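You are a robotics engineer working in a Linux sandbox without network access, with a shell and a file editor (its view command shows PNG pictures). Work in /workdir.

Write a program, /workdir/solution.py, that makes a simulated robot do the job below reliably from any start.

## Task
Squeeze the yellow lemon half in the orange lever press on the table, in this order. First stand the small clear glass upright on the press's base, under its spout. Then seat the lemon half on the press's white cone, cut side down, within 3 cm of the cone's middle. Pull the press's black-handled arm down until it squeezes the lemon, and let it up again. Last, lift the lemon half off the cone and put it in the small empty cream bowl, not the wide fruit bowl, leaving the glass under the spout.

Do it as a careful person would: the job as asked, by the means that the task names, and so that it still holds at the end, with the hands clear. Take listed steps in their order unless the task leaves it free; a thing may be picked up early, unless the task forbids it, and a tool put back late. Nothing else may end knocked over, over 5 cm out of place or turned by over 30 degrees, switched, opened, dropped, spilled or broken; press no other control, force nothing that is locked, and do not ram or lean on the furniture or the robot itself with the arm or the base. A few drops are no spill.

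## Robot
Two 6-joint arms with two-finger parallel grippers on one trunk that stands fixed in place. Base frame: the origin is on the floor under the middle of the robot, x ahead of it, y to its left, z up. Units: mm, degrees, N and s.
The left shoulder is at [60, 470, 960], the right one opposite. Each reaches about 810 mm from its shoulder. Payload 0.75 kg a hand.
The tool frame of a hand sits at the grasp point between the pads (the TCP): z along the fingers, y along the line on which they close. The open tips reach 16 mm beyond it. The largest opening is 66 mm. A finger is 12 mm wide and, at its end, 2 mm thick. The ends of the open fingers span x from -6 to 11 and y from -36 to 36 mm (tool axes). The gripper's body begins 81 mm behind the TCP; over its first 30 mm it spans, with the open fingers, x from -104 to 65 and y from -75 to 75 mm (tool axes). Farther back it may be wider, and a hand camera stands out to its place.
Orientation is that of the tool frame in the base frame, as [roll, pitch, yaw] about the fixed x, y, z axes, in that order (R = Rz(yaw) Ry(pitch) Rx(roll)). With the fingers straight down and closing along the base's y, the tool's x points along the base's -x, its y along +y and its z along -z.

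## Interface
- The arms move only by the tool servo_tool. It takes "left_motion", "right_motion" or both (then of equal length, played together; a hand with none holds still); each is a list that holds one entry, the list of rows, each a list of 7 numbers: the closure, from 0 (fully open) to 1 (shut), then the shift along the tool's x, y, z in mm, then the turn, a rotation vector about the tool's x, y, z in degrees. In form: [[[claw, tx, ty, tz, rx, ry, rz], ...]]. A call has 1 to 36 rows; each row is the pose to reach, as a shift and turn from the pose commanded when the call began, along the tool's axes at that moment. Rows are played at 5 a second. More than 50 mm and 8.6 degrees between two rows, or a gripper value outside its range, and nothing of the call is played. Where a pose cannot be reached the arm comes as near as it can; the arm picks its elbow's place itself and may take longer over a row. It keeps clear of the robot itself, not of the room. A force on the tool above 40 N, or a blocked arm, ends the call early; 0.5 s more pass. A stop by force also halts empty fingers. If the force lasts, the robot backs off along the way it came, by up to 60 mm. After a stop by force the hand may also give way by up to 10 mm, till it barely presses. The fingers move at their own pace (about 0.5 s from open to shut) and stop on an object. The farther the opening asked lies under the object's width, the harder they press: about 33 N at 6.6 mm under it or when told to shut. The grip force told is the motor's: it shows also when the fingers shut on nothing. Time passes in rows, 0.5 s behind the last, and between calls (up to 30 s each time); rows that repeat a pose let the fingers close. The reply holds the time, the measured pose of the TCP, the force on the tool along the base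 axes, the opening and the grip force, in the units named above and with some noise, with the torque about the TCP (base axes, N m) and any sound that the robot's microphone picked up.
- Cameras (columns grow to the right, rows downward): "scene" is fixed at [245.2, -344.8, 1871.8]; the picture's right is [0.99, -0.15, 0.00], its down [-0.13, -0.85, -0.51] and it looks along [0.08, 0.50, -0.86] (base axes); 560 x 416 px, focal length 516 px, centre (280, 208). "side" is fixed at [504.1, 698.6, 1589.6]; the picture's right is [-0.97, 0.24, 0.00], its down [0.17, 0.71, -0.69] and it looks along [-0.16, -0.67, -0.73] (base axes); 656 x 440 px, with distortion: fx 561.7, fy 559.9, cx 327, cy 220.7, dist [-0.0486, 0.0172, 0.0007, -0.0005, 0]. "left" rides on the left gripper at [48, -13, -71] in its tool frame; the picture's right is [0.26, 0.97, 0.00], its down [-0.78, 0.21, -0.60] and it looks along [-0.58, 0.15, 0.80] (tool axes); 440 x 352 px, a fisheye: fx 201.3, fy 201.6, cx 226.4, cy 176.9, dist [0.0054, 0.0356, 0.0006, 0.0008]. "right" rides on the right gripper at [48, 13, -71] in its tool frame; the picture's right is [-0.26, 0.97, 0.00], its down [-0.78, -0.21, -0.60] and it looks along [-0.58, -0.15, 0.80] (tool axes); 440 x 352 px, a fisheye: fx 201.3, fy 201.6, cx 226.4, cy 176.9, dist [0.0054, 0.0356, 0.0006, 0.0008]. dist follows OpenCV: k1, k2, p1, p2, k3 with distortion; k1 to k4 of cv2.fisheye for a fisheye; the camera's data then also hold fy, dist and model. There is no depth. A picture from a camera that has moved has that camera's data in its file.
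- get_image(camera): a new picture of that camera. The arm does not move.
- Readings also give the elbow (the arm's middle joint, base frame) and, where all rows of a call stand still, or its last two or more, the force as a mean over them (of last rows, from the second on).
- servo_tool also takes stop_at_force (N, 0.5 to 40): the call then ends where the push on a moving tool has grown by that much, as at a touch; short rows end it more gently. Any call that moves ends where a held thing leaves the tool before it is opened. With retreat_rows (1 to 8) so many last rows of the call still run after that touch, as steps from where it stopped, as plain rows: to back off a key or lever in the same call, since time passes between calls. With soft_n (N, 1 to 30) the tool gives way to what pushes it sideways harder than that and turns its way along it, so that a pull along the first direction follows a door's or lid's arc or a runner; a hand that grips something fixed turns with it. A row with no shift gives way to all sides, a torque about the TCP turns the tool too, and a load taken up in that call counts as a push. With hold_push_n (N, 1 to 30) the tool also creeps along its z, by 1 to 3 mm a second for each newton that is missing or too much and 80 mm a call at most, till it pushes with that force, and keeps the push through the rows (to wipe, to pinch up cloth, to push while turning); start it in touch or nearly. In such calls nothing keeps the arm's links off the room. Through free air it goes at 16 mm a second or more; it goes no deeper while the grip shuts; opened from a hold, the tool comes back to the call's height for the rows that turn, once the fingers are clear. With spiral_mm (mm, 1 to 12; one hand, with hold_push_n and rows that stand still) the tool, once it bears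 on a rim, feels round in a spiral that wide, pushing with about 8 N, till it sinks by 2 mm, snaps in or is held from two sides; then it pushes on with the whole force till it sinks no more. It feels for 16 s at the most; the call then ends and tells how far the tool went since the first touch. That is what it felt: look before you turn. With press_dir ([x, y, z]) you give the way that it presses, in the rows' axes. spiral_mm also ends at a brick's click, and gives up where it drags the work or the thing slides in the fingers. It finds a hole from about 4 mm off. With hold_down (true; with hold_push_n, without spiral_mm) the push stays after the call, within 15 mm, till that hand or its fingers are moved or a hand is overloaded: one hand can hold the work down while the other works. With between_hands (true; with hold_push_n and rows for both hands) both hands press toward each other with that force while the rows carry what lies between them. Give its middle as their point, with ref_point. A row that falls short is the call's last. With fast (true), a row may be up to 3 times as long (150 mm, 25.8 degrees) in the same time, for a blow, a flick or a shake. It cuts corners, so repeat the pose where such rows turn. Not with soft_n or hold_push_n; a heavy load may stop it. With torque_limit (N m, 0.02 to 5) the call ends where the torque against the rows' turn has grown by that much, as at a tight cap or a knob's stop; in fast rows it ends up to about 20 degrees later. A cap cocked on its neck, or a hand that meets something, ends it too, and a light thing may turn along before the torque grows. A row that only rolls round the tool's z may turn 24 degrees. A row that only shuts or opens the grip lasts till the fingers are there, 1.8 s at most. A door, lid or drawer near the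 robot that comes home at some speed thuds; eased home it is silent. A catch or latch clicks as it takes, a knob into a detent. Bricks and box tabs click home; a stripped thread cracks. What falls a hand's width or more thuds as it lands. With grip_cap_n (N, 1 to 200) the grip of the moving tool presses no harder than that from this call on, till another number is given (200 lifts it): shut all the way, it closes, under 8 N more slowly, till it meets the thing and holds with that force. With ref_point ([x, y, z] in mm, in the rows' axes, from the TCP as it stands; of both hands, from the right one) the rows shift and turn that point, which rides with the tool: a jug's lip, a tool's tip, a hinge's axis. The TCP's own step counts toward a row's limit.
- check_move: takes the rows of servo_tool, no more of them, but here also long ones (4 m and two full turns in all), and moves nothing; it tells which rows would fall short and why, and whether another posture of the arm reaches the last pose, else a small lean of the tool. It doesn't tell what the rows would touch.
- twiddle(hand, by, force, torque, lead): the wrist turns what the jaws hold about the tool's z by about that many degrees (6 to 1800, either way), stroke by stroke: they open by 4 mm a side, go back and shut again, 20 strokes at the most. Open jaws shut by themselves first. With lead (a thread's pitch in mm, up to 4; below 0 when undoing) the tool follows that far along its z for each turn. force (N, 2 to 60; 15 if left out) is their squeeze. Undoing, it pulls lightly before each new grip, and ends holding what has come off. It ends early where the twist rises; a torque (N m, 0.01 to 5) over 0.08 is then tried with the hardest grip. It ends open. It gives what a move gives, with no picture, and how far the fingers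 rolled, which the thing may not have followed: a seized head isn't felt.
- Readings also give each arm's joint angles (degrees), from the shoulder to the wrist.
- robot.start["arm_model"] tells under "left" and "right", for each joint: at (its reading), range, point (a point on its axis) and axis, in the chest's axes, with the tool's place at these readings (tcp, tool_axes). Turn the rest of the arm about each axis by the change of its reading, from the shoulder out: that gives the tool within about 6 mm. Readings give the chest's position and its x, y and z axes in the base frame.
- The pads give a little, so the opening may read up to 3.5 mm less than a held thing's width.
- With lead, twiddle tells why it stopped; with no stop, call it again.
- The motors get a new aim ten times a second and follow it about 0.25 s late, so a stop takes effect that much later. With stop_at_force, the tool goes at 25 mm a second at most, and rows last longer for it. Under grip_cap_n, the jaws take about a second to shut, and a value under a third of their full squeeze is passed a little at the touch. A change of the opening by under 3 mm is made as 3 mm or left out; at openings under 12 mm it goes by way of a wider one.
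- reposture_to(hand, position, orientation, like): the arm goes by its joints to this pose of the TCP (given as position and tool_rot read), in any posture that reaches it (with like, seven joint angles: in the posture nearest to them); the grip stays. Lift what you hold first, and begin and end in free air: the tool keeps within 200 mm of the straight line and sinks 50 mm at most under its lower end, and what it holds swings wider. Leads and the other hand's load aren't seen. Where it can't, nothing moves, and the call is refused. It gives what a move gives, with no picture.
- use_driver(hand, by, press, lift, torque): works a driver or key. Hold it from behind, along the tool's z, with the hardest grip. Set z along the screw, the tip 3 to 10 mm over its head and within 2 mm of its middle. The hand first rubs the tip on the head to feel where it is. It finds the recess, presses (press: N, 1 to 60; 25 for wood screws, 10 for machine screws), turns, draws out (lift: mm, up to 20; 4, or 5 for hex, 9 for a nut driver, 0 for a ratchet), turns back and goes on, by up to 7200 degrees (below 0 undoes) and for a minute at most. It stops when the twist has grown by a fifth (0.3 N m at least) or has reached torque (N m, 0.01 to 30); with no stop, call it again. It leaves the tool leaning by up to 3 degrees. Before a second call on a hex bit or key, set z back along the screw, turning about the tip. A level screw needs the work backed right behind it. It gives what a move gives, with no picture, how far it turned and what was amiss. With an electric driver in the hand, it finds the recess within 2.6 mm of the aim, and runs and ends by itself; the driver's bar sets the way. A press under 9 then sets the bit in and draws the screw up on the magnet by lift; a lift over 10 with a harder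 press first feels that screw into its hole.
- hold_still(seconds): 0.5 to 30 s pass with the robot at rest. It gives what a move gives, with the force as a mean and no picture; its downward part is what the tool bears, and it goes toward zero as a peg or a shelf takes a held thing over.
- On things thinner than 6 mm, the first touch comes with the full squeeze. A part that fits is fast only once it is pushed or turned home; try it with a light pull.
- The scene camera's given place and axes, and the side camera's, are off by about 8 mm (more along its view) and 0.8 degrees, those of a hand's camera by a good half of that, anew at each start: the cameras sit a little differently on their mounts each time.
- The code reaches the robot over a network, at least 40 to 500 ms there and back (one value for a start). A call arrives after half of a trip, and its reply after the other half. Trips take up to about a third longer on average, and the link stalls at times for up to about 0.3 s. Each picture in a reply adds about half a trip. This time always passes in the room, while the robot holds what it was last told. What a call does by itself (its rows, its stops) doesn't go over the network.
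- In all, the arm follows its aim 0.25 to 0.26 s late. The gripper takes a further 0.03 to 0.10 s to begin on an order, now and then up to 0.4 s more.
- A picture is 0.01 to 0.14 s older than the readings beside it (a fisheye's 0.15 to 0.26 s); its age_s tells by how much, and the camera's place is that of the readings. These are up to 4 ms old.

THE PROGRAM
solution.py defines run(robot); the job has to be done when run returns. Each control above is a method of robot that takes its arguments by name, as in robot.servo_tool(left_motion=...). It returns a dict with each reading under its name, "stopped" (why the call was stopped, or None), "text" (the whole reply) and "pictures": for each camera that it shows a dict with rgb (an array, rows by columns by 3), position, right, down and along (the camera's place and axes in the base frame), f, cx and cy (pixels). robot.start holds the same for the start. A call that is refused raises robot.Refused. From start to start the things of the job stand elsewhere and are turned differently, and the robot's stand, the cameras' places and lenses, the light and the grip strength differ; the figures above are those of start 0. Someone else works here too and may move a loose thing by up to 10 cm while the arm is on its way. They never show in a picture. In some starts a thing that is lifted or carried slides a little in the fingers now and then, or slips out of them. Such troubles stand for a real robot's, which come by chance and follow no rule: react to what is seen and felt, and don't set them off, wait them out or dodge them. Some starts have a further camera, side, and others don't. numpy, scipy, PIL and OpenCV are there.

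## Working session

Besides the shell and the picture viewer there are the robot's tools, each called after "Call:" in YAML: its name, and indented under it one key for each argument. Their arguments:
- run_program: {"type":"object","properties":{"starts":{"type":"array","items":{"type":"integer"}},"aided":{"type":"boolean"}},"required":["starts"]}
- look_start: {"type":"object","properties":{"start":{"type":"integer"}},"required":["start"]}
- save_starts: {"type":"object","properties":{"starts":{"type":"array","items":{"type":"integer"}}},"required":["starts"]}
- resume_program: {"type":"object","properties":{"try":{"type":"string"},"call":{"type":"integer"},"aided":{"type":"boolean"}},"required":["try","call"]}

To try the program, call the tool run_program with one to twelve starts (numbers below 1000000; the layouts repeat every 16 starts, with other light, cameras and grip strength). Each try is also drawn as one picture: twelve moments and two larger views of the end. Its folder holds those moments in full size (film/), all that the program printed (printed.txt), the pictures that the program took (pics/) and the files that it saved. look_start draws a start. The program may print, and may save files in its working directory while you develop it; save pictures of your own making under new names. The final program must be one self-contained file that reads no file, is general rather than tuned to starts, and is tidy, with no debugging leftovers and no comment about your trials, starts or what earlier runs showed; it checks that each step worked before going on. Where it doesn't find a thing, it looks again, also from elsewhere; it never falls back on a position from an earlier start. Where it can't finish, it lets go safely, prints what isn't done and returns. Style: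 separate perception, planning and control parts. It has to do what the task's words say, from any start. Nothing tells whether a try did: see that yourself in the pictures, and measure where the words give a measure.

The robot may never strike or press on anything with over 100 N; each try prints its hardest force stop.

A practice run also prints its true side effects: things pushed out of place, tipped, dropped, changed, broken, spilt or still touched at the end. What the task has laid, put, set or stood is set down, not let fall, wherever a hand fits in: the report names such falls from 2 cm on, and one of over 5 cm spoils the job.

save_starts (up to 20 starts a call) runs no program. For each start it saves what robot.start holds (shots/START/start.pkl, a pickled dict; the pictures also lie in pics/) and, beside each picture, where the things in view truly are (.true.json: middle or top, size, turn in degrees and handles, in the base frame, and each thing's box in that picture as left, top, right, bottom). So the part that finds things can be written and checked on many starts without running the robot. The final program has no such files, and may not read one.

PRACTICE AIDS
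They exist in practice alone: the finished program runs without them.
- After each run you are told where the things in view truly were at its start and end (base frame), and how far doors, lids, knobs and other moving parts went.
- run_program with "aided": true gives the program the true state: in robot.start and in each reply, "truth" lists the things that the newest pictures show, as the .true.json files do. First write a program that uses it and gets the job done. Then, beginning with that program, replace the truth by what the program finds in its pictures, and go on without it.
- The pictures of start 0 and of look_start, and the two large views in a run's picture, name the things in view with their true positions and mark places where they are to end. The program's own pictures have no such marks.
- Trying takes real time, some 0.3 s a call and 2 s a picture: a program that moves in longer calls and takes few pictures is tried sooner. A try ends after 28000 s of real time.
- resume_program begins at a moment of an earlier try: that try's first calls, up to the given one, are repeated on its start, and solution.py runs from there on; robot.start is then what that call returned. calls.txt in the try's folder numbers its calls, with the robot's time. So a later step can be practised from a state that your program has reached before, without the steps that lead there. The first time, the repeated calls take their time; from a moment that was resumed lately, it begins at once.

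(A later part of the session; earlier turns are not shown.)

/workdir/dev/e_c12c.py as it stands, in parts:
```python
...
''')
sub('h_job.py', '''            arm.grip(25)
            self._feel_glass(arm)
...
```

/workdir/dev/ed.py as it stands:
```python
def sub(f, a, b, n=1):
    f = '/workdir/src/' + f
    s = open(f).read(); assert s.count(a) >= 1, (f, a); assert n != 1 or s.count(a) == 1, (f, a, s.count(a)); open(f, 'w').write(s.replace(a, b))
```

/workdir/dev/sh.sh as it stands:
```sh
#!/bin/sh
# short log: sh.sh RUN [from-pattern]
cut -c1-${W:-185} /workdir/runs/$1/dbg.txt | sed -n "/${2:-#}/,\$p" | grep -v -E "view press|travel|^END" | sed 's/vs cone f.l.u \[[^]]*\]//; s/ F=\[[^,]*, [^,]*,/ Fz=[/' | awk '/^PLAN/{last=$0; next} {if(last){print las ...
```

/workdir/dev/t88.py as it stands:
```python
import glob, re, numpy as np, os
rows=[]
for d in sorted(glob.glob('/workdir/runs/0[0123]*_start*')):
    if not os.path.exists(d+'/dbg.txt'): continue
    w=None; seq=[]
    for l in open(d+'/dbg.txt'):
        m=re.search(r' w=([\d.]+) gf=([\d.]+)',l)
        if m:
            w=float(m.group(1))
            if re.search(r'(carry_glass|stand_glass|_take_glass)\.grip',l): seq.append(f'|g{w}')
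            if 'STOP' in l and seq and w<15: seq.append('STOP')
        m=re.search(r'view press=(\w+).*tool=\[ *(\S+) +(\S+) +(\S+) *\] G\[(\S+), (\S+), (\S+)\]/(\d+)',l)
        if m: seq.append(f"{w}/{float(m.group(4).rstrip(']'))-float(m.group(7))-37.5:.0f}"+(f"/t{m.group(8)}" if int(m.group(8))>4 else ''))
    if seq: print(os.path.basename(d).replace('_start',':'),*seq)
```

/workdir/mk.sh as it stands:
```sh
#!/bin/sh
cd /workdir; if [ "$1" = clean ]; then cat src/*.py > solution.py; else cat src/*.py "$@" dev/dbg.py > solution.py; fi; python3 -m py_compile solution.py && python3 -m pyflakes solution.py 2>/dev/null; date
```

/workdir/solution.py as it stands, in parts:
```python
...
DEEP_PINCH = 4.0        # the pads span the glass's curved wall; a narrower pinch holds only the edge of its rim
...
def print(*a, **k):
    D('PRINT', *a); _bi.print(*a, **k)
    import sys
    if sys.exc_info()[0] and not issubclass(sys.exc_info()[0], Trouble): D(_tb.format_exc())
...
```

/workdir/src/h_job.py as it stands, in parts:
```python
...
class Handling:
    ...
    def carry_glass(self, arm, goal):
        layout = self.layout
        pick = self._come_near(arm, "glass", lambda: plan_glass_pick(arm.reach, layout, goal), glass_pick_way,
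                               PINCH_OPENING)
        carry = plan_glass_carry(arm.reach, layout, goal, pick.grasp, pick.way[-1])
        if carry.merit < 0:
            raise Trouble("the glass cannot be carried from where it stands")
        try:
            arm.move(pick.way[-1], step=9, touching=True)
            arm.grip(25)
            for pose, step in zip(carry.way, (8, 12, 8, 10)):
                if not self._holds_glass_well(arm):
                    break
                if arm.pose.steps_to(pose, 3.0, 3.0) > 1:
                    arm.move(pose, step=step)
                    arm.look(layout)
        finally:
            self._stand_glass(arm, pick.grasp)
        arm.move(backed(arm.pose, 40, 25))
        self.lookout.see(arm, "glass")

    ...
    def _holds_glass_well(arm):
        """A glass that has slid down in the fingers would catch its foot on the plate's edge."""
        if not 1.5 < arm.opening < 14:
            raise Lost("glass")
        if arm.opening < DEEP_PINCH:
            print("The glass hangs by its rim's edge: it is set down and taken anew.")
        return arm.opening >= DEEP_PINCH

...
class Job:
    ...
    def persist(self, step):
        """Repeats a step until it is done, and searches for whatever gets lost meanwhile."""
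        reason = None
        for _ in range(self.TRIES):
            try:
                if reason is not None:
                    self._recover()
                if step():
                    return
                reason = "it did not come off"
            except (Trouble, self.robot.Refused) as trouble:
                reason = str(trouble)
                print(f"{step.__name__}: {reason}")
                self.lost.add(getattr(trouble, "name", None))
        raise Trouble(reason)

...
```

Call:
run_program:
  starts: [438,449,452,446]
  aided: true

```text
start 438: the program ran to its end; ended at 95 s after 44 calls; force stops 0; side effects: none; picture: runs/040_start438/film.png
truly, at the start (base frame, mm): juice glass middle [480.0, -183.0, 790.0], turned 31.0 degrees; juice spout stand top [396.0, 58.0, 760.0], turned -91.0 degrees; lemon half middle [295.0, -183.0, 763.0], turned 95.0 degrees; citrus press middle [474.0, 56.0, 858.0], turned -91.0 degrees; citrus press arm middle [551.0, 55.0, 1098.0], turned to -0.0 degrees (shut 0.0, open 78.0); dessert bowl middle [388.0, 234.0, 771.0], turned 89.0 degrees; carrot baby food jar lid middle [380.0, 460.0, 808.0], turned -90.0 degrees; carrot baby food jar middle [380.0, 460.0, 778.0], turned -90.0 degrees; letter block middle [380.0, -340.0, 765.0], turned 90.0 degrees; toddler spoon middle [380.0, 350.0, 748.0], turned 102.0 degrees
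truly, at the end (base frame, mm): juice glass middle [392.0, 57.0, 806.0], turned 16.0 degrees; juice spout stand top [396.0, 58.0, 760.0], turned -91.0 degrees; lemon half middle [295.0, -183.0, 763.0], turned 95.0 degrees; citrus press middle [474.0, 56.0, 858.0], turned -91.0 degrees; citrus press arm middle [551.0, 55.0, 1098.0], turned to -0.0 degrees (shut 0.0, open 78.0); dessert bowl middle [388.0, 234.0, 771.0], turned 89.0 degrees; carrot baby food jar lid middle [380.0, 460.0, 808.0], turned -90.0 degrees; carrot baby food jar middle [380.0, 460.0, 778.0], turned -90.0 degrees; letter block middle [380.0, -340.0, 765.0], turned 90.0 degrees; toddler spoon middle [380.0, 350.0, 748.0], turned 102.0 degrees
truly, parts that move: citrus press arm turns from 0 (shut) to 78 (open) degrees: -0 at the start, -0 to -0 on the way, -0 at the end; reamer cone slides from 0 (shut) to 4 (open) mm: -0 at the start, -0 to -0 on the way, -0 at the end; right table drawer slides from 0 (shut) to 260 (open) mm: 0 at the start, 0 to 0 on the way, 0 at the end
stand_glass: the right arm was stopped: stopped in row 4 (right hand): the held thing left the tool; the commanded pose is now the measured one
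stand_glass: the glass lies otherwise than planned
cpu 21 calls 44

start 449: the program ran to its end; ended at 105 s after 44 calls; force stops 0; side effects: none; picture: runs/040_start449/film.png
truly, at the start (base frame, mm): juice glass middle [481.0, 16.0, 790.0], turned -41.0 degrees; juice spout stand top [423.0, 150.0, 760.0], turned -90.0 degrees; lemon half middle [307.0, -32.0, 763.0], turned -4.0 degrees; citrus press middle [501.0, 150.0, 858.0], turned -90.0 degrees; citrus press arm middle [578.0, 150.0, 1098.0], turned to -0.0 degrees (shut 0.0, open 78.0); dessert bowl middle [385.0, 321.0, 771.0], turned -103.0 degrees; carrot baby food jar lid middle [380.0, 560.0, 808.0], turned -90.0 degrees; carrot baby food jar middle [380.0, 560.0, 778.0], turned -90.0 degrees; toddler spoon middle [380.0, 450.0, 748.0], turned 102.0 degrees
truly, at the end (base frame, mm): juice glass middle [416.0, 150.0, 806.0], turned -25.0 degrees; juice spout stand top [423.0, 150.0, 760.0], turned -90.0 degrees; lemon half middle [307.0, -32.0, 763.0], turned -4.0 degrees; citrus press middle [501.0, 150.0, 858.0], turned -90.0 degrees; citrus press arm middle [578.0, 150.0, 1098.0], turned to -0.0 degrees (shut 0.0, open 78.0); dessert bowl middle [385.0, 321.0, 771.0], turned -103.0 degrees; carrot baby food jar lid middle [380.0, 560.0, 808.0], turned -90.0 degrees; carrot baby food jar middle [380.0, 560.0, 778.0], turned -90.0 degrees; toddler spoon middle [380.0, 450.0, 748.0], turned 102.0 degrees
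truly, parts that move: citrus press arm turns from 0 (shut) to 78 (open) degrees: -0 at the start, -0 to -0 on the way, -0 at the end; reamer cone slides from 0 (shut) to 4 (open) mm: -0 at the start, -0 to -0 on the way, -0 at the end
The glass hangs by its rim's edge: it is set down and taken anew.
cpu 22 calls 44

start 452: the program ran to its end; ended at 79 s after 40 calls; force stops 0; side effects: none; picture: runs/040_start452/film.png
truly, at the start (base frame, mm): juice glass middle [420.0, -39.0, 790.0], turned 37.0 degrees; juice spout stand top [411.0, 109.0, 760.0], turned -93.0 degrees; lemon half middle [316.0, -77.0, 763.0], turned 99.0 degrees; citrus press middle [489.0, 106.0, 858.0], turned -93.0 degrees; citrus press arm middle [566.0, 102.0, 1098.0], turned to -0.0 degrees (shut 0.0, open 78.0); dessert bowl middle [333.0, 269.0, 771.0], turned -102.0 degrees; carrot baby food jar lid middle [330.0, 510.0, 808.0], turned -90.0 degrees; carrot baby food jar middle [330.0, 510.0, 778.0], turned -90.0 degrees; toddler spoon middle [330.0, 400.0, 748.0], turned 102.0 degrees; letter block middle [330.0, -290.0, 765.0], turned 90.0 degrees
truly, at the end (base frame, mm): juice glass middle [405.0, 107.0, 806.0], turned 27.0 degrees; juice spout stand top [411.0, 109.0, 760.0], turned -93.0 degrees; lemon half middle [316.0, -77.0, 763.0], turned 99.0 degrees; citrus press middle [489.0, 106.0, 858.0], turned -93.0 degrees; citrus press arm middle [566.0, 102.0, 1098.0], turned to -0.0 degrees (shut 0.0, open 78.0); dessert bowl middle [333.0, 269.0, 771.0], turned -102.0 degrees; carrot baby food jar lid middle [330.0, 510.0, 808.0], turned -90.0 degrees; carrot baby food jar middle [330.0, 510.0, 778.0], turned -90.0 degrees; toddler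 spoon middle [330.0, 400.0, 748.0], turned 102.0 degrees; letter block middle [330.0, -290.0, 765.0], turned 90.0 degrees
truly, parts that move: citrus press arm turns from 0 (shut) to 78 (open) degrees: -0 at the start, -0 to -0 on the way, -0 at the end; reamer cone slides from 0 (shut) to 4 (open) mm: -0 at the start, -0 to -0 on the way, -0 at the end
The glass hangs by its rim's edge: it is set down and taken anew.
cpu 20 calls 40

start 446: the program ran to its end; ended at 108 s after 50 calls; force stops 0; side effects: none; picture: runs/040_start446/film.png
truly, at the start (base frame, mm): juice glass middle [419.0, 82.0, 790.0], turned 8.0 degrees; juice spout stand top [485.0, 267.0, 760.0], turned -100.0 degrees; lemon half middle [300.0, 131.0, 763.0], turned 176.0 degrees; citrus press middle [562.0, 253.0, 858.0], turned -100.0 degrees; citrus press arm middle [638.0, 240.0, 1098.0], turned to -0.0 degrees (shut 0.0, open 78.0); dessert bowl middle [395.0, 421.0, 771.0], turned -3.0 degrees; carrot baby food jar lid middle [380.0, 660.0, 808.0], turned -90.0 degrees; toddler spoon middle [380.0, 550.0, 748.0], turned 102.0 degrees; carrot baby food jar middle [380.0, 660.0, 778.0], turned -90.0 degrees; reamer cone middle [601.0, 247.0, 914.0], slid to -0.0 (shut 0.0, open 4.0)
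truly, at the end (base frame, mm): juice glass middle [483.0, 269.0, 806.0], turned 13.0 degrees; juice spout stand top [485.0, 267.0, 760.0], turned -100.0 degrees; lemon half middle [300.0, 131.0, 763.0], turned 176.0 degrees; citrus press middle [562.0, 253.0, 858.0], turned -100.0 degrees; citrus press arm middle [638.0, 240.0, 1098.0], turned to -0.0 degrees (shut 0.0, open 78.0); dessert bowl middle [395.0, 421.0, 771.0], turned -3.0 degrees; carrot baby food jar lid middle [380.0, 660.0, 808.0], turned -90.0 degrees; toddler spoon middle [380.0, 550.0, 748.0], turned 102.0 degrees; carrot baby food jar middle [380.0, 660.0, 778.0], turned -90.0 degrees; reamer cone middle [601.0, 247.0, 914.0], slid to -0.0 (shut 0.0, open 4.0)
truly, parts that move: citrus press arm turns from 0 (shut) to 78 (open) degrees: -0 at the start, -0 to -0 on the way, -0 at the end; reamer cone slides from 0 (shut) to 4 (open) mm: -0 at the start, -0 to -0 on the way, -0 at the end; left table drawer slides from 0 (shut) to 260 (open) mm: 0 at the start, 0 to 0 on the way, 0 at the end; right table drawer slides from 0 (shut) to 260 (open) mm: 0 at the start, 0 to 0 on the way, 0 at the end
The glass hangs by its rim's edge: it is set down and taken anew.
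stand_glass: the glass lies otherwise than planned
cpu 35 calls 50
```

```bash
cd /workdir && ./mk.sh clean; python3 dev/t88.py | tail -4; for s in 449 452 446; do echo == $s; dev/sh.sh 040_start$s "carry_glass.grip" | sed '/STEP stand_glass/q'; grep -A8 -m1 "carry_glass.grip" runs/040_start$s/dbg.txt | grep "view press" | cut -c1-200; done
```

```text
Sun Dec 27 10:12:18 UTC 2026
036:447 |g7.1 7.0/2 7.0/1 7.0/0 7.0/2
039:4005 |g7.6 7.4/-1/t5 7.4/-1/t6 7.2/-1/t6 7.2/-1/t6
039:4021 |g8.2 7.7/1 7.7/0 4.4/4/t12
039:4022 |g8.4 5.4/1/t11 5.2/3/t11 5.2/2/t11 4.4/4/t14 |g10.0 5.6/1/t13 5.6/1/t13
== 449
  #10 t=30.7 l carry_glass.grip r6 p=[470.0, 47.3, 848.4] Fz=[ 6.2] w=3.0 gf=33.1  
  #11 t=32.3 l _mv2.move r3 p=[467.8, 47.4, 856.4] Fz=[ -10.2] w=3.0 gf=33.3  
  #13 t=35.8 l _mv2.move r7 p=[408.2, 73.9, 861.8] Fz=[ -8.6] w=2.8 gf=32.7  
PRINT The glass hangs by its rim's edge: it is set down and taken anew.
  #15 t=39.3 l _mv2.move r7 p=[407.0, 74.6, 849.8] Fz=[ 3.8] w=2.8 gf=33.5  
  #16 t=40.5 l _stand_glass.relax r1 p=[407.1, 74.5, 849.7] Fz=[ -4.1] w=2.8 gf=33.1  
  #17 t=42.5 l _stand_glass.open_to r3 p=[407.7, 74.6, 850.6] Fz=[ -4.3] w=16.8 gf=0.0  
  #18 t=45.1 l _mv2.move r8 p=[368.5, 56.0, 893.3] Fz=[ -8.7] w=16.8 gf=0.1  
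  #19 t=47.5 l _stand_glass.open_to r3 p=[368.6, 56.1, 894.1] Fz=[ 0.4] w=66.0 gf=0.0  
  #20 t=49.4 l _mv2.move r4 p=[332.7, 36.8, 918.9] Fz=[ -8.8] w=66.0 gf=0.0  
     locate glass 60/76 shift=[2.  0.5 0.9] -> [414.3  45.  745. ] | true [423.0, 49.0, 790.0] tilt 0 err [ 0.  -1.5  0. ]
STEP stand_glass
  #12 view press=True 17/17 new=[ 0.1  0.  -0.2 -0.  -0.   0. ] tool=[455.5  44.4 854.3] G[485.0, 21.0, 798.0]/1
  #14 view press=True 34/35 new=[-0.  -1.3 -0.  -0.  -0.  -0.1] tool=[394.6  70.2 859.2] G[424.0, 48.0, 803.0]/1
== 452
  #10 t=25.1 l carry_glass.grip r6 p=[409.5, -65.5, 839.2] Fz=[ 3.3] w=3.8 gf=22.3  
  #11 t=26.6 l _mv2.move r4 p=[408.1, -64.7, 854.9] Fz=[ -11.4] w=3.8 gf=22.5  
PRINT The glass hangs by its rim's edge: it is set down and taken anew.
  #13 t=29.1 l _mv2.move r6 p=[406.8, -64.1, 839.2] Fz=[ 4.0] w=3.8 gf=21.7  
  #14 t=30.0 l _stand_glass.relax r1 p=[406.7, -64.2, 839.2] Fz=[ -3.9] w=3.8 gf=22.3  
  #15 t=31.4 l _stand_glass.open_to r3 p=[406.9, -64.1, 839.5] Fz=[ -4.3] w=17.0 gf=0.2  
  #16 t=33.5 l _mv2.move r7 p=[363.6, -51.2, 882.2] Fz=[ -7.1] w=17.0 gf=0.0  
  #17 t=35.0 l _stand_glass.open_to r3 p=[363.7, -51.0, 882.6] Fz=[ -5.4] w=65.9 gf=0.0  
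  #18 t=36.5 l _mv2.move r4 p=[325.9, -36.6, 909.5] Fz=[ -6.3] w=65.9 gf=0.1  
     locate glass 58/76 shift=[0.4 2.4 0.1] -> [424.7 -28.9 745. ] | true [419.0, -36.0, 790.0] tilt 0 err [1.9 0.5 0. ]
STEP stand_glass
  #12 view press=False 7/10 new=[0. 0. 0. 0. 0. 0.] tool=[411.  -61.  855.8] G[421.0, -38.0, 807.0]/2
== 446
  #10 t=27.1 l carry_glass.grip r6 p=[403.2, 105.5, 842.9] Fz=[ 5.0] w=3.6 gf=32.6  
  #11 t=28.5 l _mv2.move r4 p=[405.2, 105.4, 861.5] Fz=[ -11.5] w=3.6 gf=33.1  
  #13 t=31.3 l _mv2.move r9 p=[451.1, 185.1, 863.6] Fz=[ -8.7] w=3.6 gf=33.0  
PRINT The glass hangs by its rim's edge: it is set down and taken anew.
  #15 t=34.1 l _mv2.move r8 p=[451.6, 185.9, 843.9] Fz=[ 3.8] w=3.6 gf=33.1  
  #16 t=35.0 l _stand_glass.relax r1 p=[451.7, 186.0, 843.9] Fz=[ -3.0] w=3.6 gf=32.7  
  #17 t=36.3 l _stand_glass.open_to r3 p=[451.9, 185.9, 844.2] Fz=[ -2.5] w=16.8 gf=0.0  
  #18 t=38.3 l _mv2.move r7 p=[411.1, 176.3, 889.0] Fz=[ -6.3] w=16.8 gf=0.1  
  #19 t=40.0 l _stand_glass.open_to r3 p=[410.3, 177.5, 888.6] Fz=[ -6.0] w=65.4 gf=0.0  
  #20 t=41.3 l _mv2.move r4 p=[373.8, 165.4, 914.3] Fz=[ -5.0] w=65.4 gf=0.0  
     locate glass 59/77 shift=[-0.1  2.3  0.9] -> [477.3 186.1 745. ] | true [469.0, 164.0, 790.0] tilt 0 err [-2.4  2.7  0. ]
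STEP stand_glass
  #12 view press=False 15/15 new=[0. 0. 0. 0. 0. 0.] tool=[420.6 129.5 858.2] G[422.0, 84.0, 809.0]/1
  #14 view press=True 34/35 new=[1.4 1.2 0.2 0.  0.  0.3] tool=[463.9 212.8 860.7] G[467.0, 163.0, 811.0]/1
```

```bash
cd /workdir/dev && cat > e_c12d.py <<'EOF'
from ed import sub
sub('h_job.py', '''        if arm.opening < DEEP_PINCH:
            print("The glass hangs by its rim's edge: it is set down and taken anew.")
''', '')
sub('h_job.py', '''                if not self._holds_glass_well(arm):
                    break
''', '''                if not self._holds_glass_well(arm):
                    print("Setback: the glass has slid in the fingers, so it is set down and taken anew.")
                    break
''')
sub('h_job.py', '''print(f"{step.__name__}: {reason}")''', '''print(f"Setback in {step.__name__}: {reason}.")''')
EOF
python3 e_c12d.py; (OMP_NUM_THREADS=1 timeout 280 python3 fake.py none,glass "[0]" 3 2>&1 | tail -3); cd ..; python3 dev/lint.py; ./mk.sh clean; awk 'length>120' solution.py | wc -l; grep -n "print(" solution.py; grep -n -i -E "debug|TODO|trial|start [0-9]|pickle|open\(|truth" solution.py; rm -rf src_v12; cp -r src src_v12; cp solution.py solution_v12_clean.py; md5sum solution.py; wc -l solution.py
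```

```text
ok   3 none 3 None n32 c8  ['carry-l'] 13s
ok   3 glass 3 (array([430.,   1.]), array([352., -43.])) n33 c8  ['carry-l'] 19s
unused ['_', 'run']
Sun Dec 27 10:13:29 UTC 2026
0
1803:                    print("Setback: the glass has slid in the fingers, so it is set down and taken anew.")
2142:                print(f"Setback in {step.__name__}: {reason}.")
2189:        print(f"Not done: {'; '.join(name for name, _ in steps)} ({trouble}).")
2194:        print(f"Not done: taking the hands clear ({trouble}).")
0f0bf5c1894bf07aadbf0501739063ee  solution.py
2194 solution.py
```

Call:
run_program:
  starts: [4024,4025,4026,4027,4028,4029,4030,4031,4032,4033,4034,4035]
  aided: false

```text
start 4024: the program ran to its end; ended at 213 s after 96 calls; force stops 0; side effects: none; picture: runs/041_start4024/film.png
truly, at the start (base frame, mm): juice glass middle [441.0, -23.0, 790.0], turned -22.0 degrees; juice spout stand top [423.0, 150.0, 760.0], turned -90.0 degrees; lemon half middle [339.0, -33.0, 763.0], turned -77.0 degrees; citrus press middle [501.0, 150.0, 858.0], turned -90.0 degrees; citrus press arm middle [578.0, 150.0, 1098.0], turned to -0.0 degrees (shut 0.0, open 78.0); dessert bowl middle [440.0, 315.0, 771.0], turned -70.0 degrees; carrot baby food jar lid middle [380.0, 560.0, 808.0], turned -90.0 degrees; carrot baby food jar middle [380.0, 560.0, 778.0], turned -90.0 degrees; toddler spoon middle [380.0, 450.0, 748.0], turned 102.0 degrees
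truly, at the end (base frame, mm): juice glass middle [417.0, 146.0, 806.0], turned -28.0 degrees; juice spout stand top [423.0, 150.0, 760.0], turned -90.0 degrees; lemon half middle [439.0, 316.0, 771.0], turned -40.0 degrees; citrus press middle [501.0, 150.0, 858.0], turned -90.0 degrees; citrus press arm middle [578.0, 150.0, 1098.0], turned to -0.0 degrees (shut 0.0, open 78.0); dessert bowl middle [440.0, 315.0, 771.0], turned -70.0 degrees; carrot baby food jar lid middle [380.0, 560.0, 808.0], turned -90.0 degrees; carrot baby food jar middle [380.0, 560.0, 778.0], turned -90.0 degrees; toddler spoon middle [380.0, 450.0, 748.0], turned 102.0 degrees
truly, parts that move: citrus press arm turns from 0 (shut) to 78 (open) degrees: -0 at the start, -0 to 62.8 on the way, -0 at the end; reamer cone slides from 0 (shut) to 4 (open) mm: -0 at the start, -0 to 4 on the way, -0 at the end; right table drawer slides from 0 (shut) to 260 (open) mm: 0 at the start, 0 to 0 on the way, 0 at the end; left table drawer slides from 0 (shut) to 260 (open) mm: 0 at the start, 0 to 0 on the way, 0 at the end; nook window sash slides from 0 (shut) to 470 (open) mm: -0 at the start, -0 to -0 on the way, -0 at the end

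start 4025: the program ran to its end; ended at 220 s after 112 calls; force stops 0; side effects: none; picture: runs/041_start4025/film.png
truly, at the start (base frame, mm): juice glass middle [473.0, -101.0, 790.0], turned 103.0 degrees; juice spout stand top [423.0, 100.0, 760.0], turned -90.0 degrees; lemon half middle [313.0, 24.0, 763.0], turned -117.0 degrees; citrus press middle [501.0, 100.0, 858.0], turned -90.0 degrees; citrus press arm middle [578.0, 100.0, 1098.0], turned to -0.0 degrees (shut 0.0, open 78.0); dessert bowl middle [333.0, 290.0, 771.0], turned -86.0 degrees; carrot baby food jar lid middle [380.0, 510.0, 808.0], turned -90.0 degrees; carrot baby food jar middle [380.0, 510.0, 778.0], turned -90.0 degrees; toddler spoon middle [380.0, 400.0, 748.0], turned 102.0 degrees; letter block middle [380.0, -290.0, 765.0], turned 90.0 degrees
truly, at the end (base frame, mm): juice glass middle [414.0, 97.0, 806.0], turned 117.0 degrees; juice spout stand top [423.0, 100.0, 760.0], turned -90.0 degrees; lemon half middle [330.0, 294.0, 772.0], turned 165.0 degrees; citrus press middle [501.0, 100.0, 858.0], turned -90.0 degrees; citrus press arm middle [578.0, 100.0, 1098.0], turned to -0.0 degrees (shut 0.0, open 78.0); dessert bowl middle [333.0, 290.0, 771.0], turned -86.0 degrees; carrot baby food jar lid middle [380.0, 510.0, 808.0], turned -90.0 degrees; carrot baby food jar middle [380.0, 510.0, 778.0], turned -90.0 degrees; toddler spoon middle [380.0, 400.0, 748.0], turned 102.0 degrees; letter block middle [380.0, -290.0, 765.0], turned 90.0 degrees
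truly, parts that move: citrus press arm turns from 0 (shut) to 78 (open) degrees: -0 at the start, -0 to 62.8 on the way, -0 at the end; reamer cone slides from 0 (shut) to 4 (open) mm: -0 at the start, -0 to 4 on the way, -0 at the end; right table drawer slides from 0 (shut) to 260 (open) mm: 0 at the start, 0 to 0 on the way, 0 at the end; left table drawer slides from 0 (shut) to 260 (open) mm: 0 at the start, 0 to 0 on the way, 0 at the end; nook window sash slides from 0 (shut) to 470 (open) mm: -0 at the start, -0 to -0 on the way, -0 at the end

start 4026: the program ran to its end; ended at 226 s after 107 calls; force stops 0; side effects: none; picture: runs/041_start4026/film.png
truly, at the start (base frame, mm): juice glass middle [475.0, -80.0, 790.0], turned 96.0 degrees; juice spout stand top [484.0, 133.0, 760.0], turned -84.0 degrees; lemon half middle [326.0, 20.0, 763.0], turned 163.0 degrees; citrus press middle [561.0, 141.0, 858.0], turned -84.0 degrees; citrus press arm middle [637.0, 149.0, 1098.0], turned to -0.0 degrees (shut 0.0, open 78.0); dessert bowl middle [475.0, 334.0, 771.0], turned -94.0 degrees; carrot baby food jar lid middle [380.0, 560.0, 808.0], turned -90.0 degrees; carrot baby food jar middle [380.0, 560.0, 778.0], turned -90.0 degrees; toddler spoon middle [380.0, 450.0, 748.0], turned 102.0 degrees
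truly, at the end (base frame, mm): juice glass middle [477.0, 132.0, 806.0], turned 88.0 degrees; juice spout stand top [483.0, 133.0, 760.0], turned -84.0 degrees; lemon half middle [467.0, 335.0, 773.0], turned -130.0 degrees; citrus press middle [561.0, 141.0, 858.0], turned -84.0 degrees; citrus press arm middle [637.0, 149.0, 1098.0], turned to -0.0 degrees (shut 0.0, open 78.0); dessert bowl middle [475.0, 334.0, 771.0], turned -94.0 degrees; carrot baby food jar lid middle [380.0, 560.0, 808.0], turned -90.0 degrees; carrot baby food jar middle [380.0, 560.0, 778.0], turned -90.0 degrees; toddler spoon middle [380.0, 450.0, 748.0], turned 102.0 degrees
truly, parts that move: citrus press arm turns from 0 (shut) to 78 (open) degrees: -0 at the start, -0 to 62.9 on the way, -0 at the end; reamer cone slides from 0 (shut) to 4 (open) mm: -0 at the start, -0 to 4 on the way, -0 at the end; nook window sash slides from 0 (shut) to 470 (open) mm: -0 at the start, -0 to -0 on the way, -0 at the end
Setback in stand_glass: the glass lies otherwise than planned.

start 4027: the program ran to its end; ended at 298 s after 123 calls; force stops 0; side effects: none; picture: runs/041_start4027/film.png
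truly, at the start (base frame, mm): juice glass middle [487.0, -121.0, 790.0], turned -175.0 degrees; juice spout stand top [423.0, 100.0, 760.0], turned -90.0 degrees; lemon half middle [417.0, -28.0, 763.0], turned -17.0 degrees; citrus press middle [501.0, 100.0, 858.0], turned -90.0 degrees; citrus press arm middle [578.0, 100.0, 1098.0], turned to -0.0 degrees (shut 0.0, open 78.0); dessert bowl middle [464.0, 261.0, 771.0], turned 75.0 degrees; carrot baby food jar lid middle [380.0, 510.0, 808.0], turned -90.0 degrees; carrot baby food jar middle [380.0, 510.0, 778.0], turned -90.0 degrees; toddler spoon middle [380.0, 400.0, 748.0], turned 102.0 degrees; letter block middle [380.0, -290.0, 765.0], turned 90.0 degrees
truly, at the end (base frame, mm): juice glass middle [412.0, 96.0, 806.0], turned -156.0 degrees; juice spout stand top [423.0, 101.0, 760.0], turned -90.0 degrees; lemon half middle [464.0, 265.0, 772.0], turned -131.0 degrees; citrus press middle [501.0, 100.0, 858.0], turned -90.0 degrees; citrus press arm middle [578.0, 100.0, 1098.0], turned to -0.0 degrees (shut 0.0, open 78.0); dessert bowl middle [464.0, 261.0, 771.0], turned 75.0 degrees; carrot baby food jar lid middle [380.0, 510.0, 808.0], turned -90.0 degrees; carrot baby food jar middle [380.0, 510.0, 778.0], turned -90.0 degrees; toddler spoon middle [380.0, 400.0, 748.0], turned 102.0 degrees; letter block middle [380.0, -290.0, 765.0], turned 90.0 degrees
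truly, parts that move: citrus press arm turns from 0 (shut) to 78 (open) degrees: -0 at the start, -0 to 62.8 on the way, -0 at the end; reamer cone slides from 0 (shut) to 4 (open) mm: -0 at the start, -0 to 4 on the way, -0 at the end; left table drawer slides from 0 (shut) to 260 (open) mm: 0 at the start, 0 to 0 on the way, 0 at the end; right table drawer slides from 0 (shut) to 260 (open) mm: 0 at the start, 0 to 0 on the way, 0 at the end; nook window sash slides from 0 (shut) to 470 (open) mm: -0 at the start, -0 to -0 on the way, -0 at the end

start 4028: the program ran to its end; ended at 233 s after 98 calls; force stops 0; side effects: none; picture: runs/041_start4028/film.png
truly, at the start (base frame, mm): juice glass middle [467.0, -83.0, 790.0], turned -83.0 degrees; juice spout stand top [423.0, 100.0, 760.0], turned -90.0 degrees; lemon half middle [371.0, -25.0, 763.0], turned 111.0 degrees; citrus press middle [501.0, 100.0, 858.0], turned -90.0 degrees; citrus press arm middle [578.0, 100.0, 1098.0], turned to -0.0 degrees (shut 0.0, open 78.0); dessert bowl middle [326.0, 273.0, 771.0], turned 13.0 degrees; carrot baby food jar lid middle [380.0, 510.0, 808.0], turned -90.0 degrees; carrot baby food jar middle [380.0, 510.0, 778.0], turned -90.0 degrees; toddler spoon middle [380.0, 400.0, 748.0], turned 102.0 degrees; letter block middle [380.0, -290.0, 765.0], turned 90.0 degrees
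truly, at the end (base frame, mm): juice glass middle [417.0, 96.0, 806.0], turned -35.0 degrees; juice spout stand top [423.0, 100.0, 760.0], turned -90.0 degrees; lemon half middle [324.0, 275.0, 772.0], turned 69.0 degrees; citrus press middle [501.0, 100.0, 858.0], turned -90.0 degrees; citrus press arm middle [578.0, 100.0, 1098.0], turned to -0.0 degrees (shut 0.0, open 78.0); dessert bowl middle [326.0, 273.0, 771.0], turned 13.0 degrees; carrot baby food jar lid middle [380.0, 510.0, 808.0], turned -90.0 degrees; carrot baby food jar middle [380.0, 510.0, 778.0], turned -90.0 degrees; toddler spoon middle [380.0, 400.0, 748.0], turned 102.0 degrees; letter block middle [380.0, -290.0, 765.0], turned 90.0 degrees
truly, parts that move: citrus press arm turns from 0 (shut) to 78 (open) degrees: -0 at the start, -0 to 62.8 on the way, -0 at the end; reamer cone slides from 0 (shut) to 4 (open) mm: -0 at the start, -0 to 4 on the way, -0 at the end; left table drawer slides from 0 (shut) to 260 (open) mm: 0 at the start, 0 to 0 on the way, 0 at the end; right table drawer slides from 0 (shut) to 260 (open) mm: 0 at the start, 0 to 0 on the way, 0 at the end; nook window sash slides from 0 (shut) to 470 (open) mm: -0 at the start, -0 to -0 on the way, -0 at the end

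start 4029: the program ran to its end; ended at 211 s after 90 calls; force stops 0; side effects: none; picture: runs/041_start4029/film.png
truly, at the start (base frame, mm): juice glass middle [463.0, 0.0, 790.0], turned -158.0 degrees; juice spout stand top [423.0, 150.0, 760.0], turned -90.0 degrees; lemon half middle [286.0, 29.0, 763.0], turned 90.0 degrees; citrus press middle [501.0, 150.0, 858.0], turned -90.0 degrees; citrus press arm middle [578.0, 150.0, 1098.0], turned to -0.0 degrees (shut 0.0, open 78.0); dessert bowl middle [436.0, 313.0, 771.0], turned 179.0 degrees; carrot baby food jar lid middle [380.0, 560.0, 808.0], turned -90.0 degrees; carrot baby food jar middle [380.0, 560.0, 778.0], turned -90.0 degrees; toddler spoon middle [380.0, 450.0, 748.0], turned 102.0 degrees
truly, at the end (base frame, mm): juice glass middle [421.0, 142.0, 806.0], turned -177.0 degrees; juice spout stand top [423.0, 150.0, 760.0], turned -90.0 degrees; lemon half middle [432.0, 314.0, 772.0], turned 146.0 degrees; citrus press middle [501.0, 150.0, 858.0], turned -90.0 degrees; citrus press arm middle [578.0, 150.0, 1098.0], turned to -0.0 degrees (shut 0.0, open 78.0); dessert bowl middle [436.0, 313.0, 771.0], turned 179.0 degrees; carrot baby food jar lid middle [380.0, 560.0, 808.0], turned -90.0 degrees; carrot baby food jar middle [380.0, 560.0, 778.0], turned -90.0 degrees; toddler spoon middle [380.0, 450.0, 748.0], turned 102.0 degrees
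truly, parts that move: citrus press arm turns from 0 (shut) to 78 (open) degrees: -0 at the start, -0 to 63 on the way, -0 at the end; reamer cone slides from 0 (shut) to 4 (open) mm: -0 at the start, -0 to 4 on the way, -0 at the end; left table drawer slides from 0 (shut) to 260 (open) mm: 0 at the start, 0 to 0 on the way, 0 at the end; nook window sash slides from 0 (shut) to 470 (open) mm: -0 at the start, -0 to -0 on the way, -0 at the end

start 4030: the program ran to its end; ended at 256 s after 107 calls; force stops 0; side effects: none; picture: runs/041_start4030/film.png
truly, at the start (base frame, mm): juice glass middle [419.0, 82.0, 790.0], turned 8.0 degrees; juice spout stand top [485.0, 267.0, 760.0], turned -100.0 degrees; lemon half middle [300.0, 131.0, 763.0], turned 176.0 degrees; citrus press middle [562.0, 253.0, 858.0], turned -100.0 degrees; citrus press arm middle [638.0, 240.0, 1098.0], turned to -0.0 degrees (shut 0.0, open 78.0); dessert bowl middle [395.0, 421.0, 771.0], turned -3.0 degrees; carrot baby food jar lid middle [380.0, 660.0, 808.0], turned -90.0 degrees; toddler spoon middle [380.0, 550.0, 748.0], turned 102.0 degrees; carrot baby food jar middle [380.0, 660.0, 778.0], turned -90.0 degrees; reamer cone middle [601.0, 247.0, 914.0], slid to -0.0 (shut 0.0, open 4.0)
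truly, at the end (base frame, mm): juice glass middle [480.0, 265.0, 806.0], turned 11.0 degrees; juice spout stand top [485.0, 267.0, 760.0], turned -100.0 degrees; lemon half middle [392.0, 422.0, 771.0], turned -69.0 degrees; citrus press middle [562.0, 253.0, 858.0], turned -100.0 degrees; citrus press arm middle [638.0, 240.0, 1098.0], turned to -0.0 degrees (shut 0.0, open 78.0); dessert bowl middle [395.0, 421.0, 771.0], turned -3.0 degrees; carrot baby food jar lid middle [380.0, 660.0, 808.0], turned -90.0 degrees; toddler spoon middle [380.0, 550.0, 748.0], turned 102.0 degrees; carrot baby food jar middle [380.0, 660.0, 778.0], turned -90.0 degrees; reamer cone middle [601.0, 247.0, 914.0], slid to -0.0 (shut 0.0, open 4.0)
truly, parts that move: citrus press arm turns from 0 (shut) to 78 (open) degrees: -0 at the start, -0 to 63.4 on the way, -0 at the end; reamer cone slides from 0 (shut) to 4 (open) mm: -0 at the start, -0 to 4 on the way, -0 at the end; left table drawer slides from 0 (shut) to 260 (open) mm: 0 at the start, 0 to 0 on the way, 0 at the end; nook window sash slides from 0 (shut) to 470 (open) mm: -0 at the start, -0 to -0 on the way, -0 at the end
Setback in stand_glass: the glass lies otherwise than planned.

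start 4031: the program ran to its end; ended at 191 s after 90 calls; force stops 0; side effects: none; picture: runs/041_start4031/film.png
truly, at the start (base frame, mm): juice glass middle [487.0, -65.0, 790.0], turned 1.0 degrees; juice spout stand top [423.0, 150.0, 760.0], turned -90.0 degrees; lemon half middle [291.0, 87.0, 763.0], turned 125.0 degrees; citrus press middle [501.0, 150.0, 858.0], turned -90.0 degrees; citrus press arm middle [578.0, 150.0, 1098.0], turned to -0.0 degrees (shut 0.0, open 78.0); dessert bowl middle [360.0, 308.0, 771.0], turned -79.0 degrees; carrot baby food jar lid middle [380.0, 560.0, 808.0], turned -90.0 degrees; carrot baby food jar middle [380.0, 560.0, 778.0], turned -90.0 degrees; toddler spoon middle [380.0, 450.0, 748.0], turned 102.0 degrees
truly, at the end (base frame, mm): juice glass middle [412.0, 146.0, 806.0], turned 10.0 degrees; juice spout stand top [423.0, 150.0, 760.0], turned -90.0 degrees; lemon half middle [359.0, 309.0, 770.0], turned 173.0 degrees; citrus press middle [501.0, 150.0, 858.0], turned -90.0 degrees; citrus press arm middle [578.0, 150.0, 1098.0], turned to -0.0 degrees (shut 0.0, open 78.0); dessert bowl middle [360.0, 308.0, 771.0], turned -79.0 degrees; carrot baby food jar lid middle [380.0, 560.0, 808.0], turned -90.0 degrees; carrot baby food jar middle [380.0, 560.0, 778.0], turned -90.0 degrees; toddler spoon middle [380.0, 450.0, 748.0], turned 102.0 degrees
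truly, parts that move: citrus press arm turns from 0 (shut) to 78 (open) degrees: -0 at the start, -0 to 62.8 on the way, -0 at the end; reamer cone slides from 0 (shut) to 4 (open) mm: -0 at the start, -0 to 4 on the way, -0 at the end; left table drawer slides from 0 (shut) to 260 (open) mm: 0 at the start, 0 to 0 on the way, 0 at the end; nook window sash slides from 0 (shut) to 470 (open) mm: -0 at the start, -0 to -0 on the way, -0 at the end

start 4032: the program ran to its end; ended at 288 s after 132 calls; force stops 0; side effects: none; picture: runs/041_start4032/film.png
truly, at the start (base frame, mm): juice glass middle [418.0, -98.0, 790.0], turned -31.0 degrees; juice spout stand top [373.0, 100.0, 760.0], turned -90.0 degrees; lemon half middle [287.0, -57.0, 763.0], turned -178.0 degrees; citrus press middle [451.0, 100.0, 858.0], turned -90.0 degrees; citrus press arm middle [528.0, 100.0, 1098.0], turned to -0.0 degrees (shut 0.0, open 78.0); dessert bowl middle [402.0, 258.0, 771.0], turned 82.0 degrees; carrot baby food jar lid middle [330.0, 510.0, 808.0], turned -90.0 degrees; carrot baby food jar middle [330.0, 510.0, 778.0], turned -90.0 degrees; toddler spoon middle [330.0, 400.0, 748.0], turned 102.0 degrees; letter block middle [330.0, -290.0, 765.0], turned 90.0 degrees
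truly, at the end (base frame, mm): juice glass middle [367.0, 102.0, 806.0], turned -48.0 degrees; juice spout stand top [373.0, 100.0, 760.0], turned -90.0 degrees; lemon half middle [397.0, 260.0, 773.0], turned -121.0 degrees; citrus press middle [451.0, 100.0, 858.0], turned -90.0 degrees; citrus press arm middle [528.0, 100.0, 1098.0], turned to -0.0 degrees (shut 0.0, open 78.0); dessert bowl middle [402.0, 258.0, 771.0], turned 82.0 degrees; carrot baby food jar lid middle [330.0, 510.0, 808.0], turned -90.0 degrees; carrot baby food jar middle [330.0, 510.0, 778.0], turned -90.0 degrees; toddler spoon middle [330.0, 400.0, 748.0], turned 102.0 degrees; letter block middle [330.0, -290.0, 765.0], turned 90.0 degrees
truly, parts that move: citrus press arm turns from 0 (shut) to 78 (open) degrees: -0 at the start, -0 to 63 on the way, -0 at the end; reamer cone slides from 0 (shut) to 4 (open) mm: -0 at the start, -0 to 4 on the way, -0 at the end; nook window sash slides from 0 (shut) to 470 (open) mm: -0 at the start, -0 to -0 on the way, -0 at the end

start 4033: the program ran to its end; ended at 347 s after 156 calls; force stops 0; side effects: none; picture: runs/041_start4033/film.png
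truly, at the start (base frame, mm): juice glass middle [481.0, 16.0, 790.0], turned -41.0 degrees; juice spout stand top [423.0, 150.0, 760.0], turned -90.0 degrees; lemon half middle [307.0, -32.0, 763.0], turned -4.0 degrees; citrus press middle [501.0, 150.0, 858.0], turned -90.0 degrees; citrus press arm middle [578.0, 150.0, 1098.0], turned to -0.0 degrees (shut 0.0, open 78.0); dessert bowl middle [385.0, 321.0, 771.0], turned -103.0 degrees; carrot baby food jar lid middle [380.0, 560.0, 808.0], turned -90.0 degrees; carrot baby food jar middle [380.0, 560.0, 778.0], turned -90.0 degrees; toddler spoon middle [380.0, 450.0, 748.0], turned 102.0 degrees
truly, at the end (base frame, mm): juice glass middle [421.0, 151.0, 806.0], turned -30.0 degrees; juice spout stand top [423.0, 150.0, 760.0], turned -90.0 degrees; lemon half middle [382.0, 321.0, 772.0], turned 73.0 degrees; citrus press middle [501.0, 150.0, 858.0], turned -90.0 degrees; citrus press arm middle [578.0, 150.0, 1098.0], turned to -0.0 degrees (shut 0.0, open 78.0); dessert bowl middle [385.0, 320.0, 771.0], turned -105.0 degrees; carrot baby food jar lid middle [380.0, 560.0, 808.0], turned -90.0 degrees; carrot baby food jar middle [380.0, 560.0, 778.0], turned -90.0 degrees; toddler spoon middle [380.0, 450.0, 748.0], turned 102.0 degrees
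truly, parts that move: citrus press arm turns from 0 (shut) to 78 (open) degrees: -0 at the start, -0 to 62.7 on the way, -0 at the end; reamer cone slides from 0 (shut) to 4 (open) mm: -0 at the start, -0 to 4 on the way, -0 at the end; left table drawer slides from 0 (shut) to 260 (open) mm: 0 at the start, 0 to 0 on the way, 0 at the end; nook window sash slides from 0 (shut) to 470 (open) mm: -0 at the start, -0 to -0 on the way, -0 at the end
Setback: the glass has slid in the fingers, so it is set down and taken anew.
Setback in seat_lemon: the left arm was stopped: stopped in row 6 (left hand): the held thing left the tool; the commanded pose is now the measured one.
Setback in seat_lemon: the left arm was stopped: stopped in row 7 (left hand): the held thing left the tool; the commanded pose is now the measured one.

start 4034: the program ran to its end; ended at 214 s after 92 calls; force stops 0; side effects: none; picture: runs/041_start4034/film.png
truly, at the start (base frame, mm): juice glass middle [482.0, -9.0, 790.0], turned -99.0 degrees; juice spout stand top [486.0, 142.0, 760.0], turned -86.0 degrees; lemon half middle [293.0, 13.0, 763.0], turned 100.0 degrees; citrus press middle [564.0, 148.0, 858.0], turned -86.0 degrees; citrus press arm middle [641.0, 153.0, 1098.0], turned to -0.0 degrees (shut 0.0, open 78.0); dessert bowl middle [411.0, 324.0, 771.0], turned 29.0 degrees; carrot baby food jar lid middle [380.0, 560.0, 808.0], turned -90.0 degrees; carrot baby food jar middle [380.0, 560.0, 778.0], turned -90.0 degrees; toddler spoon middle [380.0, 450.0, 748.0], turned 102.0 degrees
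truly, at the end (base frame, mm): juice glass middle [477.0, 141.0, 806.0], turned -106.0 degrees; juice spout stand top [486.0, 142.0, 760.0], turned -86.0 degrees; lemon half middle [406.0, 327.0, 772.0], turned 174.0 degrees; citrus press middle [564.0, 148.0, 858.0], turned -86.0 degrees; citrus press arm middle [641.0, 153.0, 1098.0], turned to -0.0 degrees (shut 0.0, open 78.0); dessert bowl middle [411.0, 324.0, 771.0], turned 29.0 degrees; carrot baby food jar lid middle [380.0, 560.0, 808.0], turned -90.0 degrees; carrot baby food jar middle [380.0, 560.0, 778.0], turned -90.0 degrees; toddler spoon middle [380.0, 450.0, 748.0], turned 102.0 degrees
truly, parts that move: citrus press arm turns from 0 (shut) to 78 (open) degrees: -0 at the start, -0 to 62.9 on the way, -0 at the end; reamer cone slides from 0 (shut) to 4 (open) mm: -0 at the start, -0 to 4 on the way, -0 at the end; nook window sash slides from 0 (shut) to 470 (open) mm: -0 at the start, -0 to -0 on the way, -0 at the end

start 4035: the program ran to its end; ended at 203 s after 99 calls; force stops 0; side effects: none; picture: runs/041_start4035/film.png
truly, at the start (base frame, mm): juice glass middle [430.0, 1.0, 790.0], turned 94.0 degrees; juice spout stand top [440.0, 128.0, 760.0], turned -92.0 degrees; lemon half middle [291.0, 23.0, 763.0], turned 55.0 degrees; citrus press middle [518.0, 126.0, 858.0], turned -92.0 degrees; citrus press arm middle [595.0, 123.0, 1098.0], turned to -0.0 degrees (shut 0.0, open 78.0); dessert bowl middle [376.0, 316.0, 771.0], turned -19.0 degrees; carrot baby food jar lid middle [380.0, 560.0, 808.0], turned -90.0 degrees; carrot baby food jar middle [380.0, 560.0, 778.0], turned -90.0 degrees; toddler spoon middle [380.0, 450.0, 748.0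], turned 102.0 degrees
truly, at the end (base frame, mm): juice glass middle [443.0, 130.0, 806.0], turned 108.0 degrees; juice spout stand top [440.0, 128.0, 760.0], turned -92.0 degrees; lemon half middle [372.0, 318.0, 772.0], turned 123.0 degrees; citrus press middle [518.0, 126.0, 858.0], turned -92.0 degrees; citrus press arm middle [595.0, 123.0, 1098.0], turned to -0.0 degrees (shut 0.0, open 78.0); dessert bowl middle [376.0, 316.0, 771.0], turned -19.0 degrees; carrot baby food jar lid middle [380.0, 560.0, 808.0], turned -90.0 degrees; carrot baby food jar middle [380.0, 560.0, 778.0], turned -90.0 degrees; toddler spoon middle [380.0, 450.0, 748.0], turned 102.0 degrees
truly, parts that move: citrus press arm turns from 0 (shut) to 78 (open) degrees: -0 at the start, -0 to 63.2 on the way, -0 at the end; reamer cone slides from 0 (shut) to 4 (open) mm: -0 at the start, -0 to 4 on the way, -0 at the end; left table drawer slides from 0 (shut) to 260 (open) mm: 0 at the start, 0 to 0 on the way, 0 at the end; nook window sash slides from 0 (shut) to 470 (open) mm: -0 at the start, -0 to -0 on the way, -0 at the end
```

```bash
cd /workdir && md5sum solution.py solution_v12_clean.py && wc -l solution.py && python3 -m py_compile solution.py && echo compiled; ls runs/041_start4033 runs/041_start4033/film | head -50; grep -nE "open\(|pickle|np\.load|imread|truth|imwrite" solution.py | head
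```

```text
0f0bf5c1894bf07aadbf0501739063ee  solution.py
0f0bf5c1894bf07aadbf0501739063ee  solution_v12_clean.py
2194 solution.py
compiled
runs/041_start4033:
calls.txt
film
film.png
pics
printed.txt
solution.py

runs/041_start4033/film:
00_0s.png
01_17s.png
02_49s.png
03_66s.png
04_96s.png
05_122s.png
06_146s.png
07_169s.png
08_210s.png
09_247s.png
10_311s.png
11_347s.png
```

```bash
cd /workdir && for d in runs/041_start*; do echo "== $d"; cat $d/printed.txt | tail -15; done
```

```text
== runs/041_start4024
== runs/041_start4025
== runs/041_start4026
Setback in stand_glass: the glass lies otherwise than planned.
== runs/041_start4027
== runs/041_start4028
== runs/041_start4029
== runs/041_start4030
Setback in stand_glass: the glass lies otherwise than planned.
== runs/041_start4031
== runs/041_start4032
== runs/041_start4033
Setback: the glass has slid in the fingers, so it is set down and taken anew.
Setback in seat_lemon: the left arm was stopped: stopped in row 6 (left hand): the held thing left the tool; the commanded pose is now the measured one.
Setback in seat_lemon: the left arm was stopped: stopped in row 7 (left hand): the held thing left the tool; the commanded pose is now the measured one.
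== runs/041_start4034
== runs/041_start4035
```

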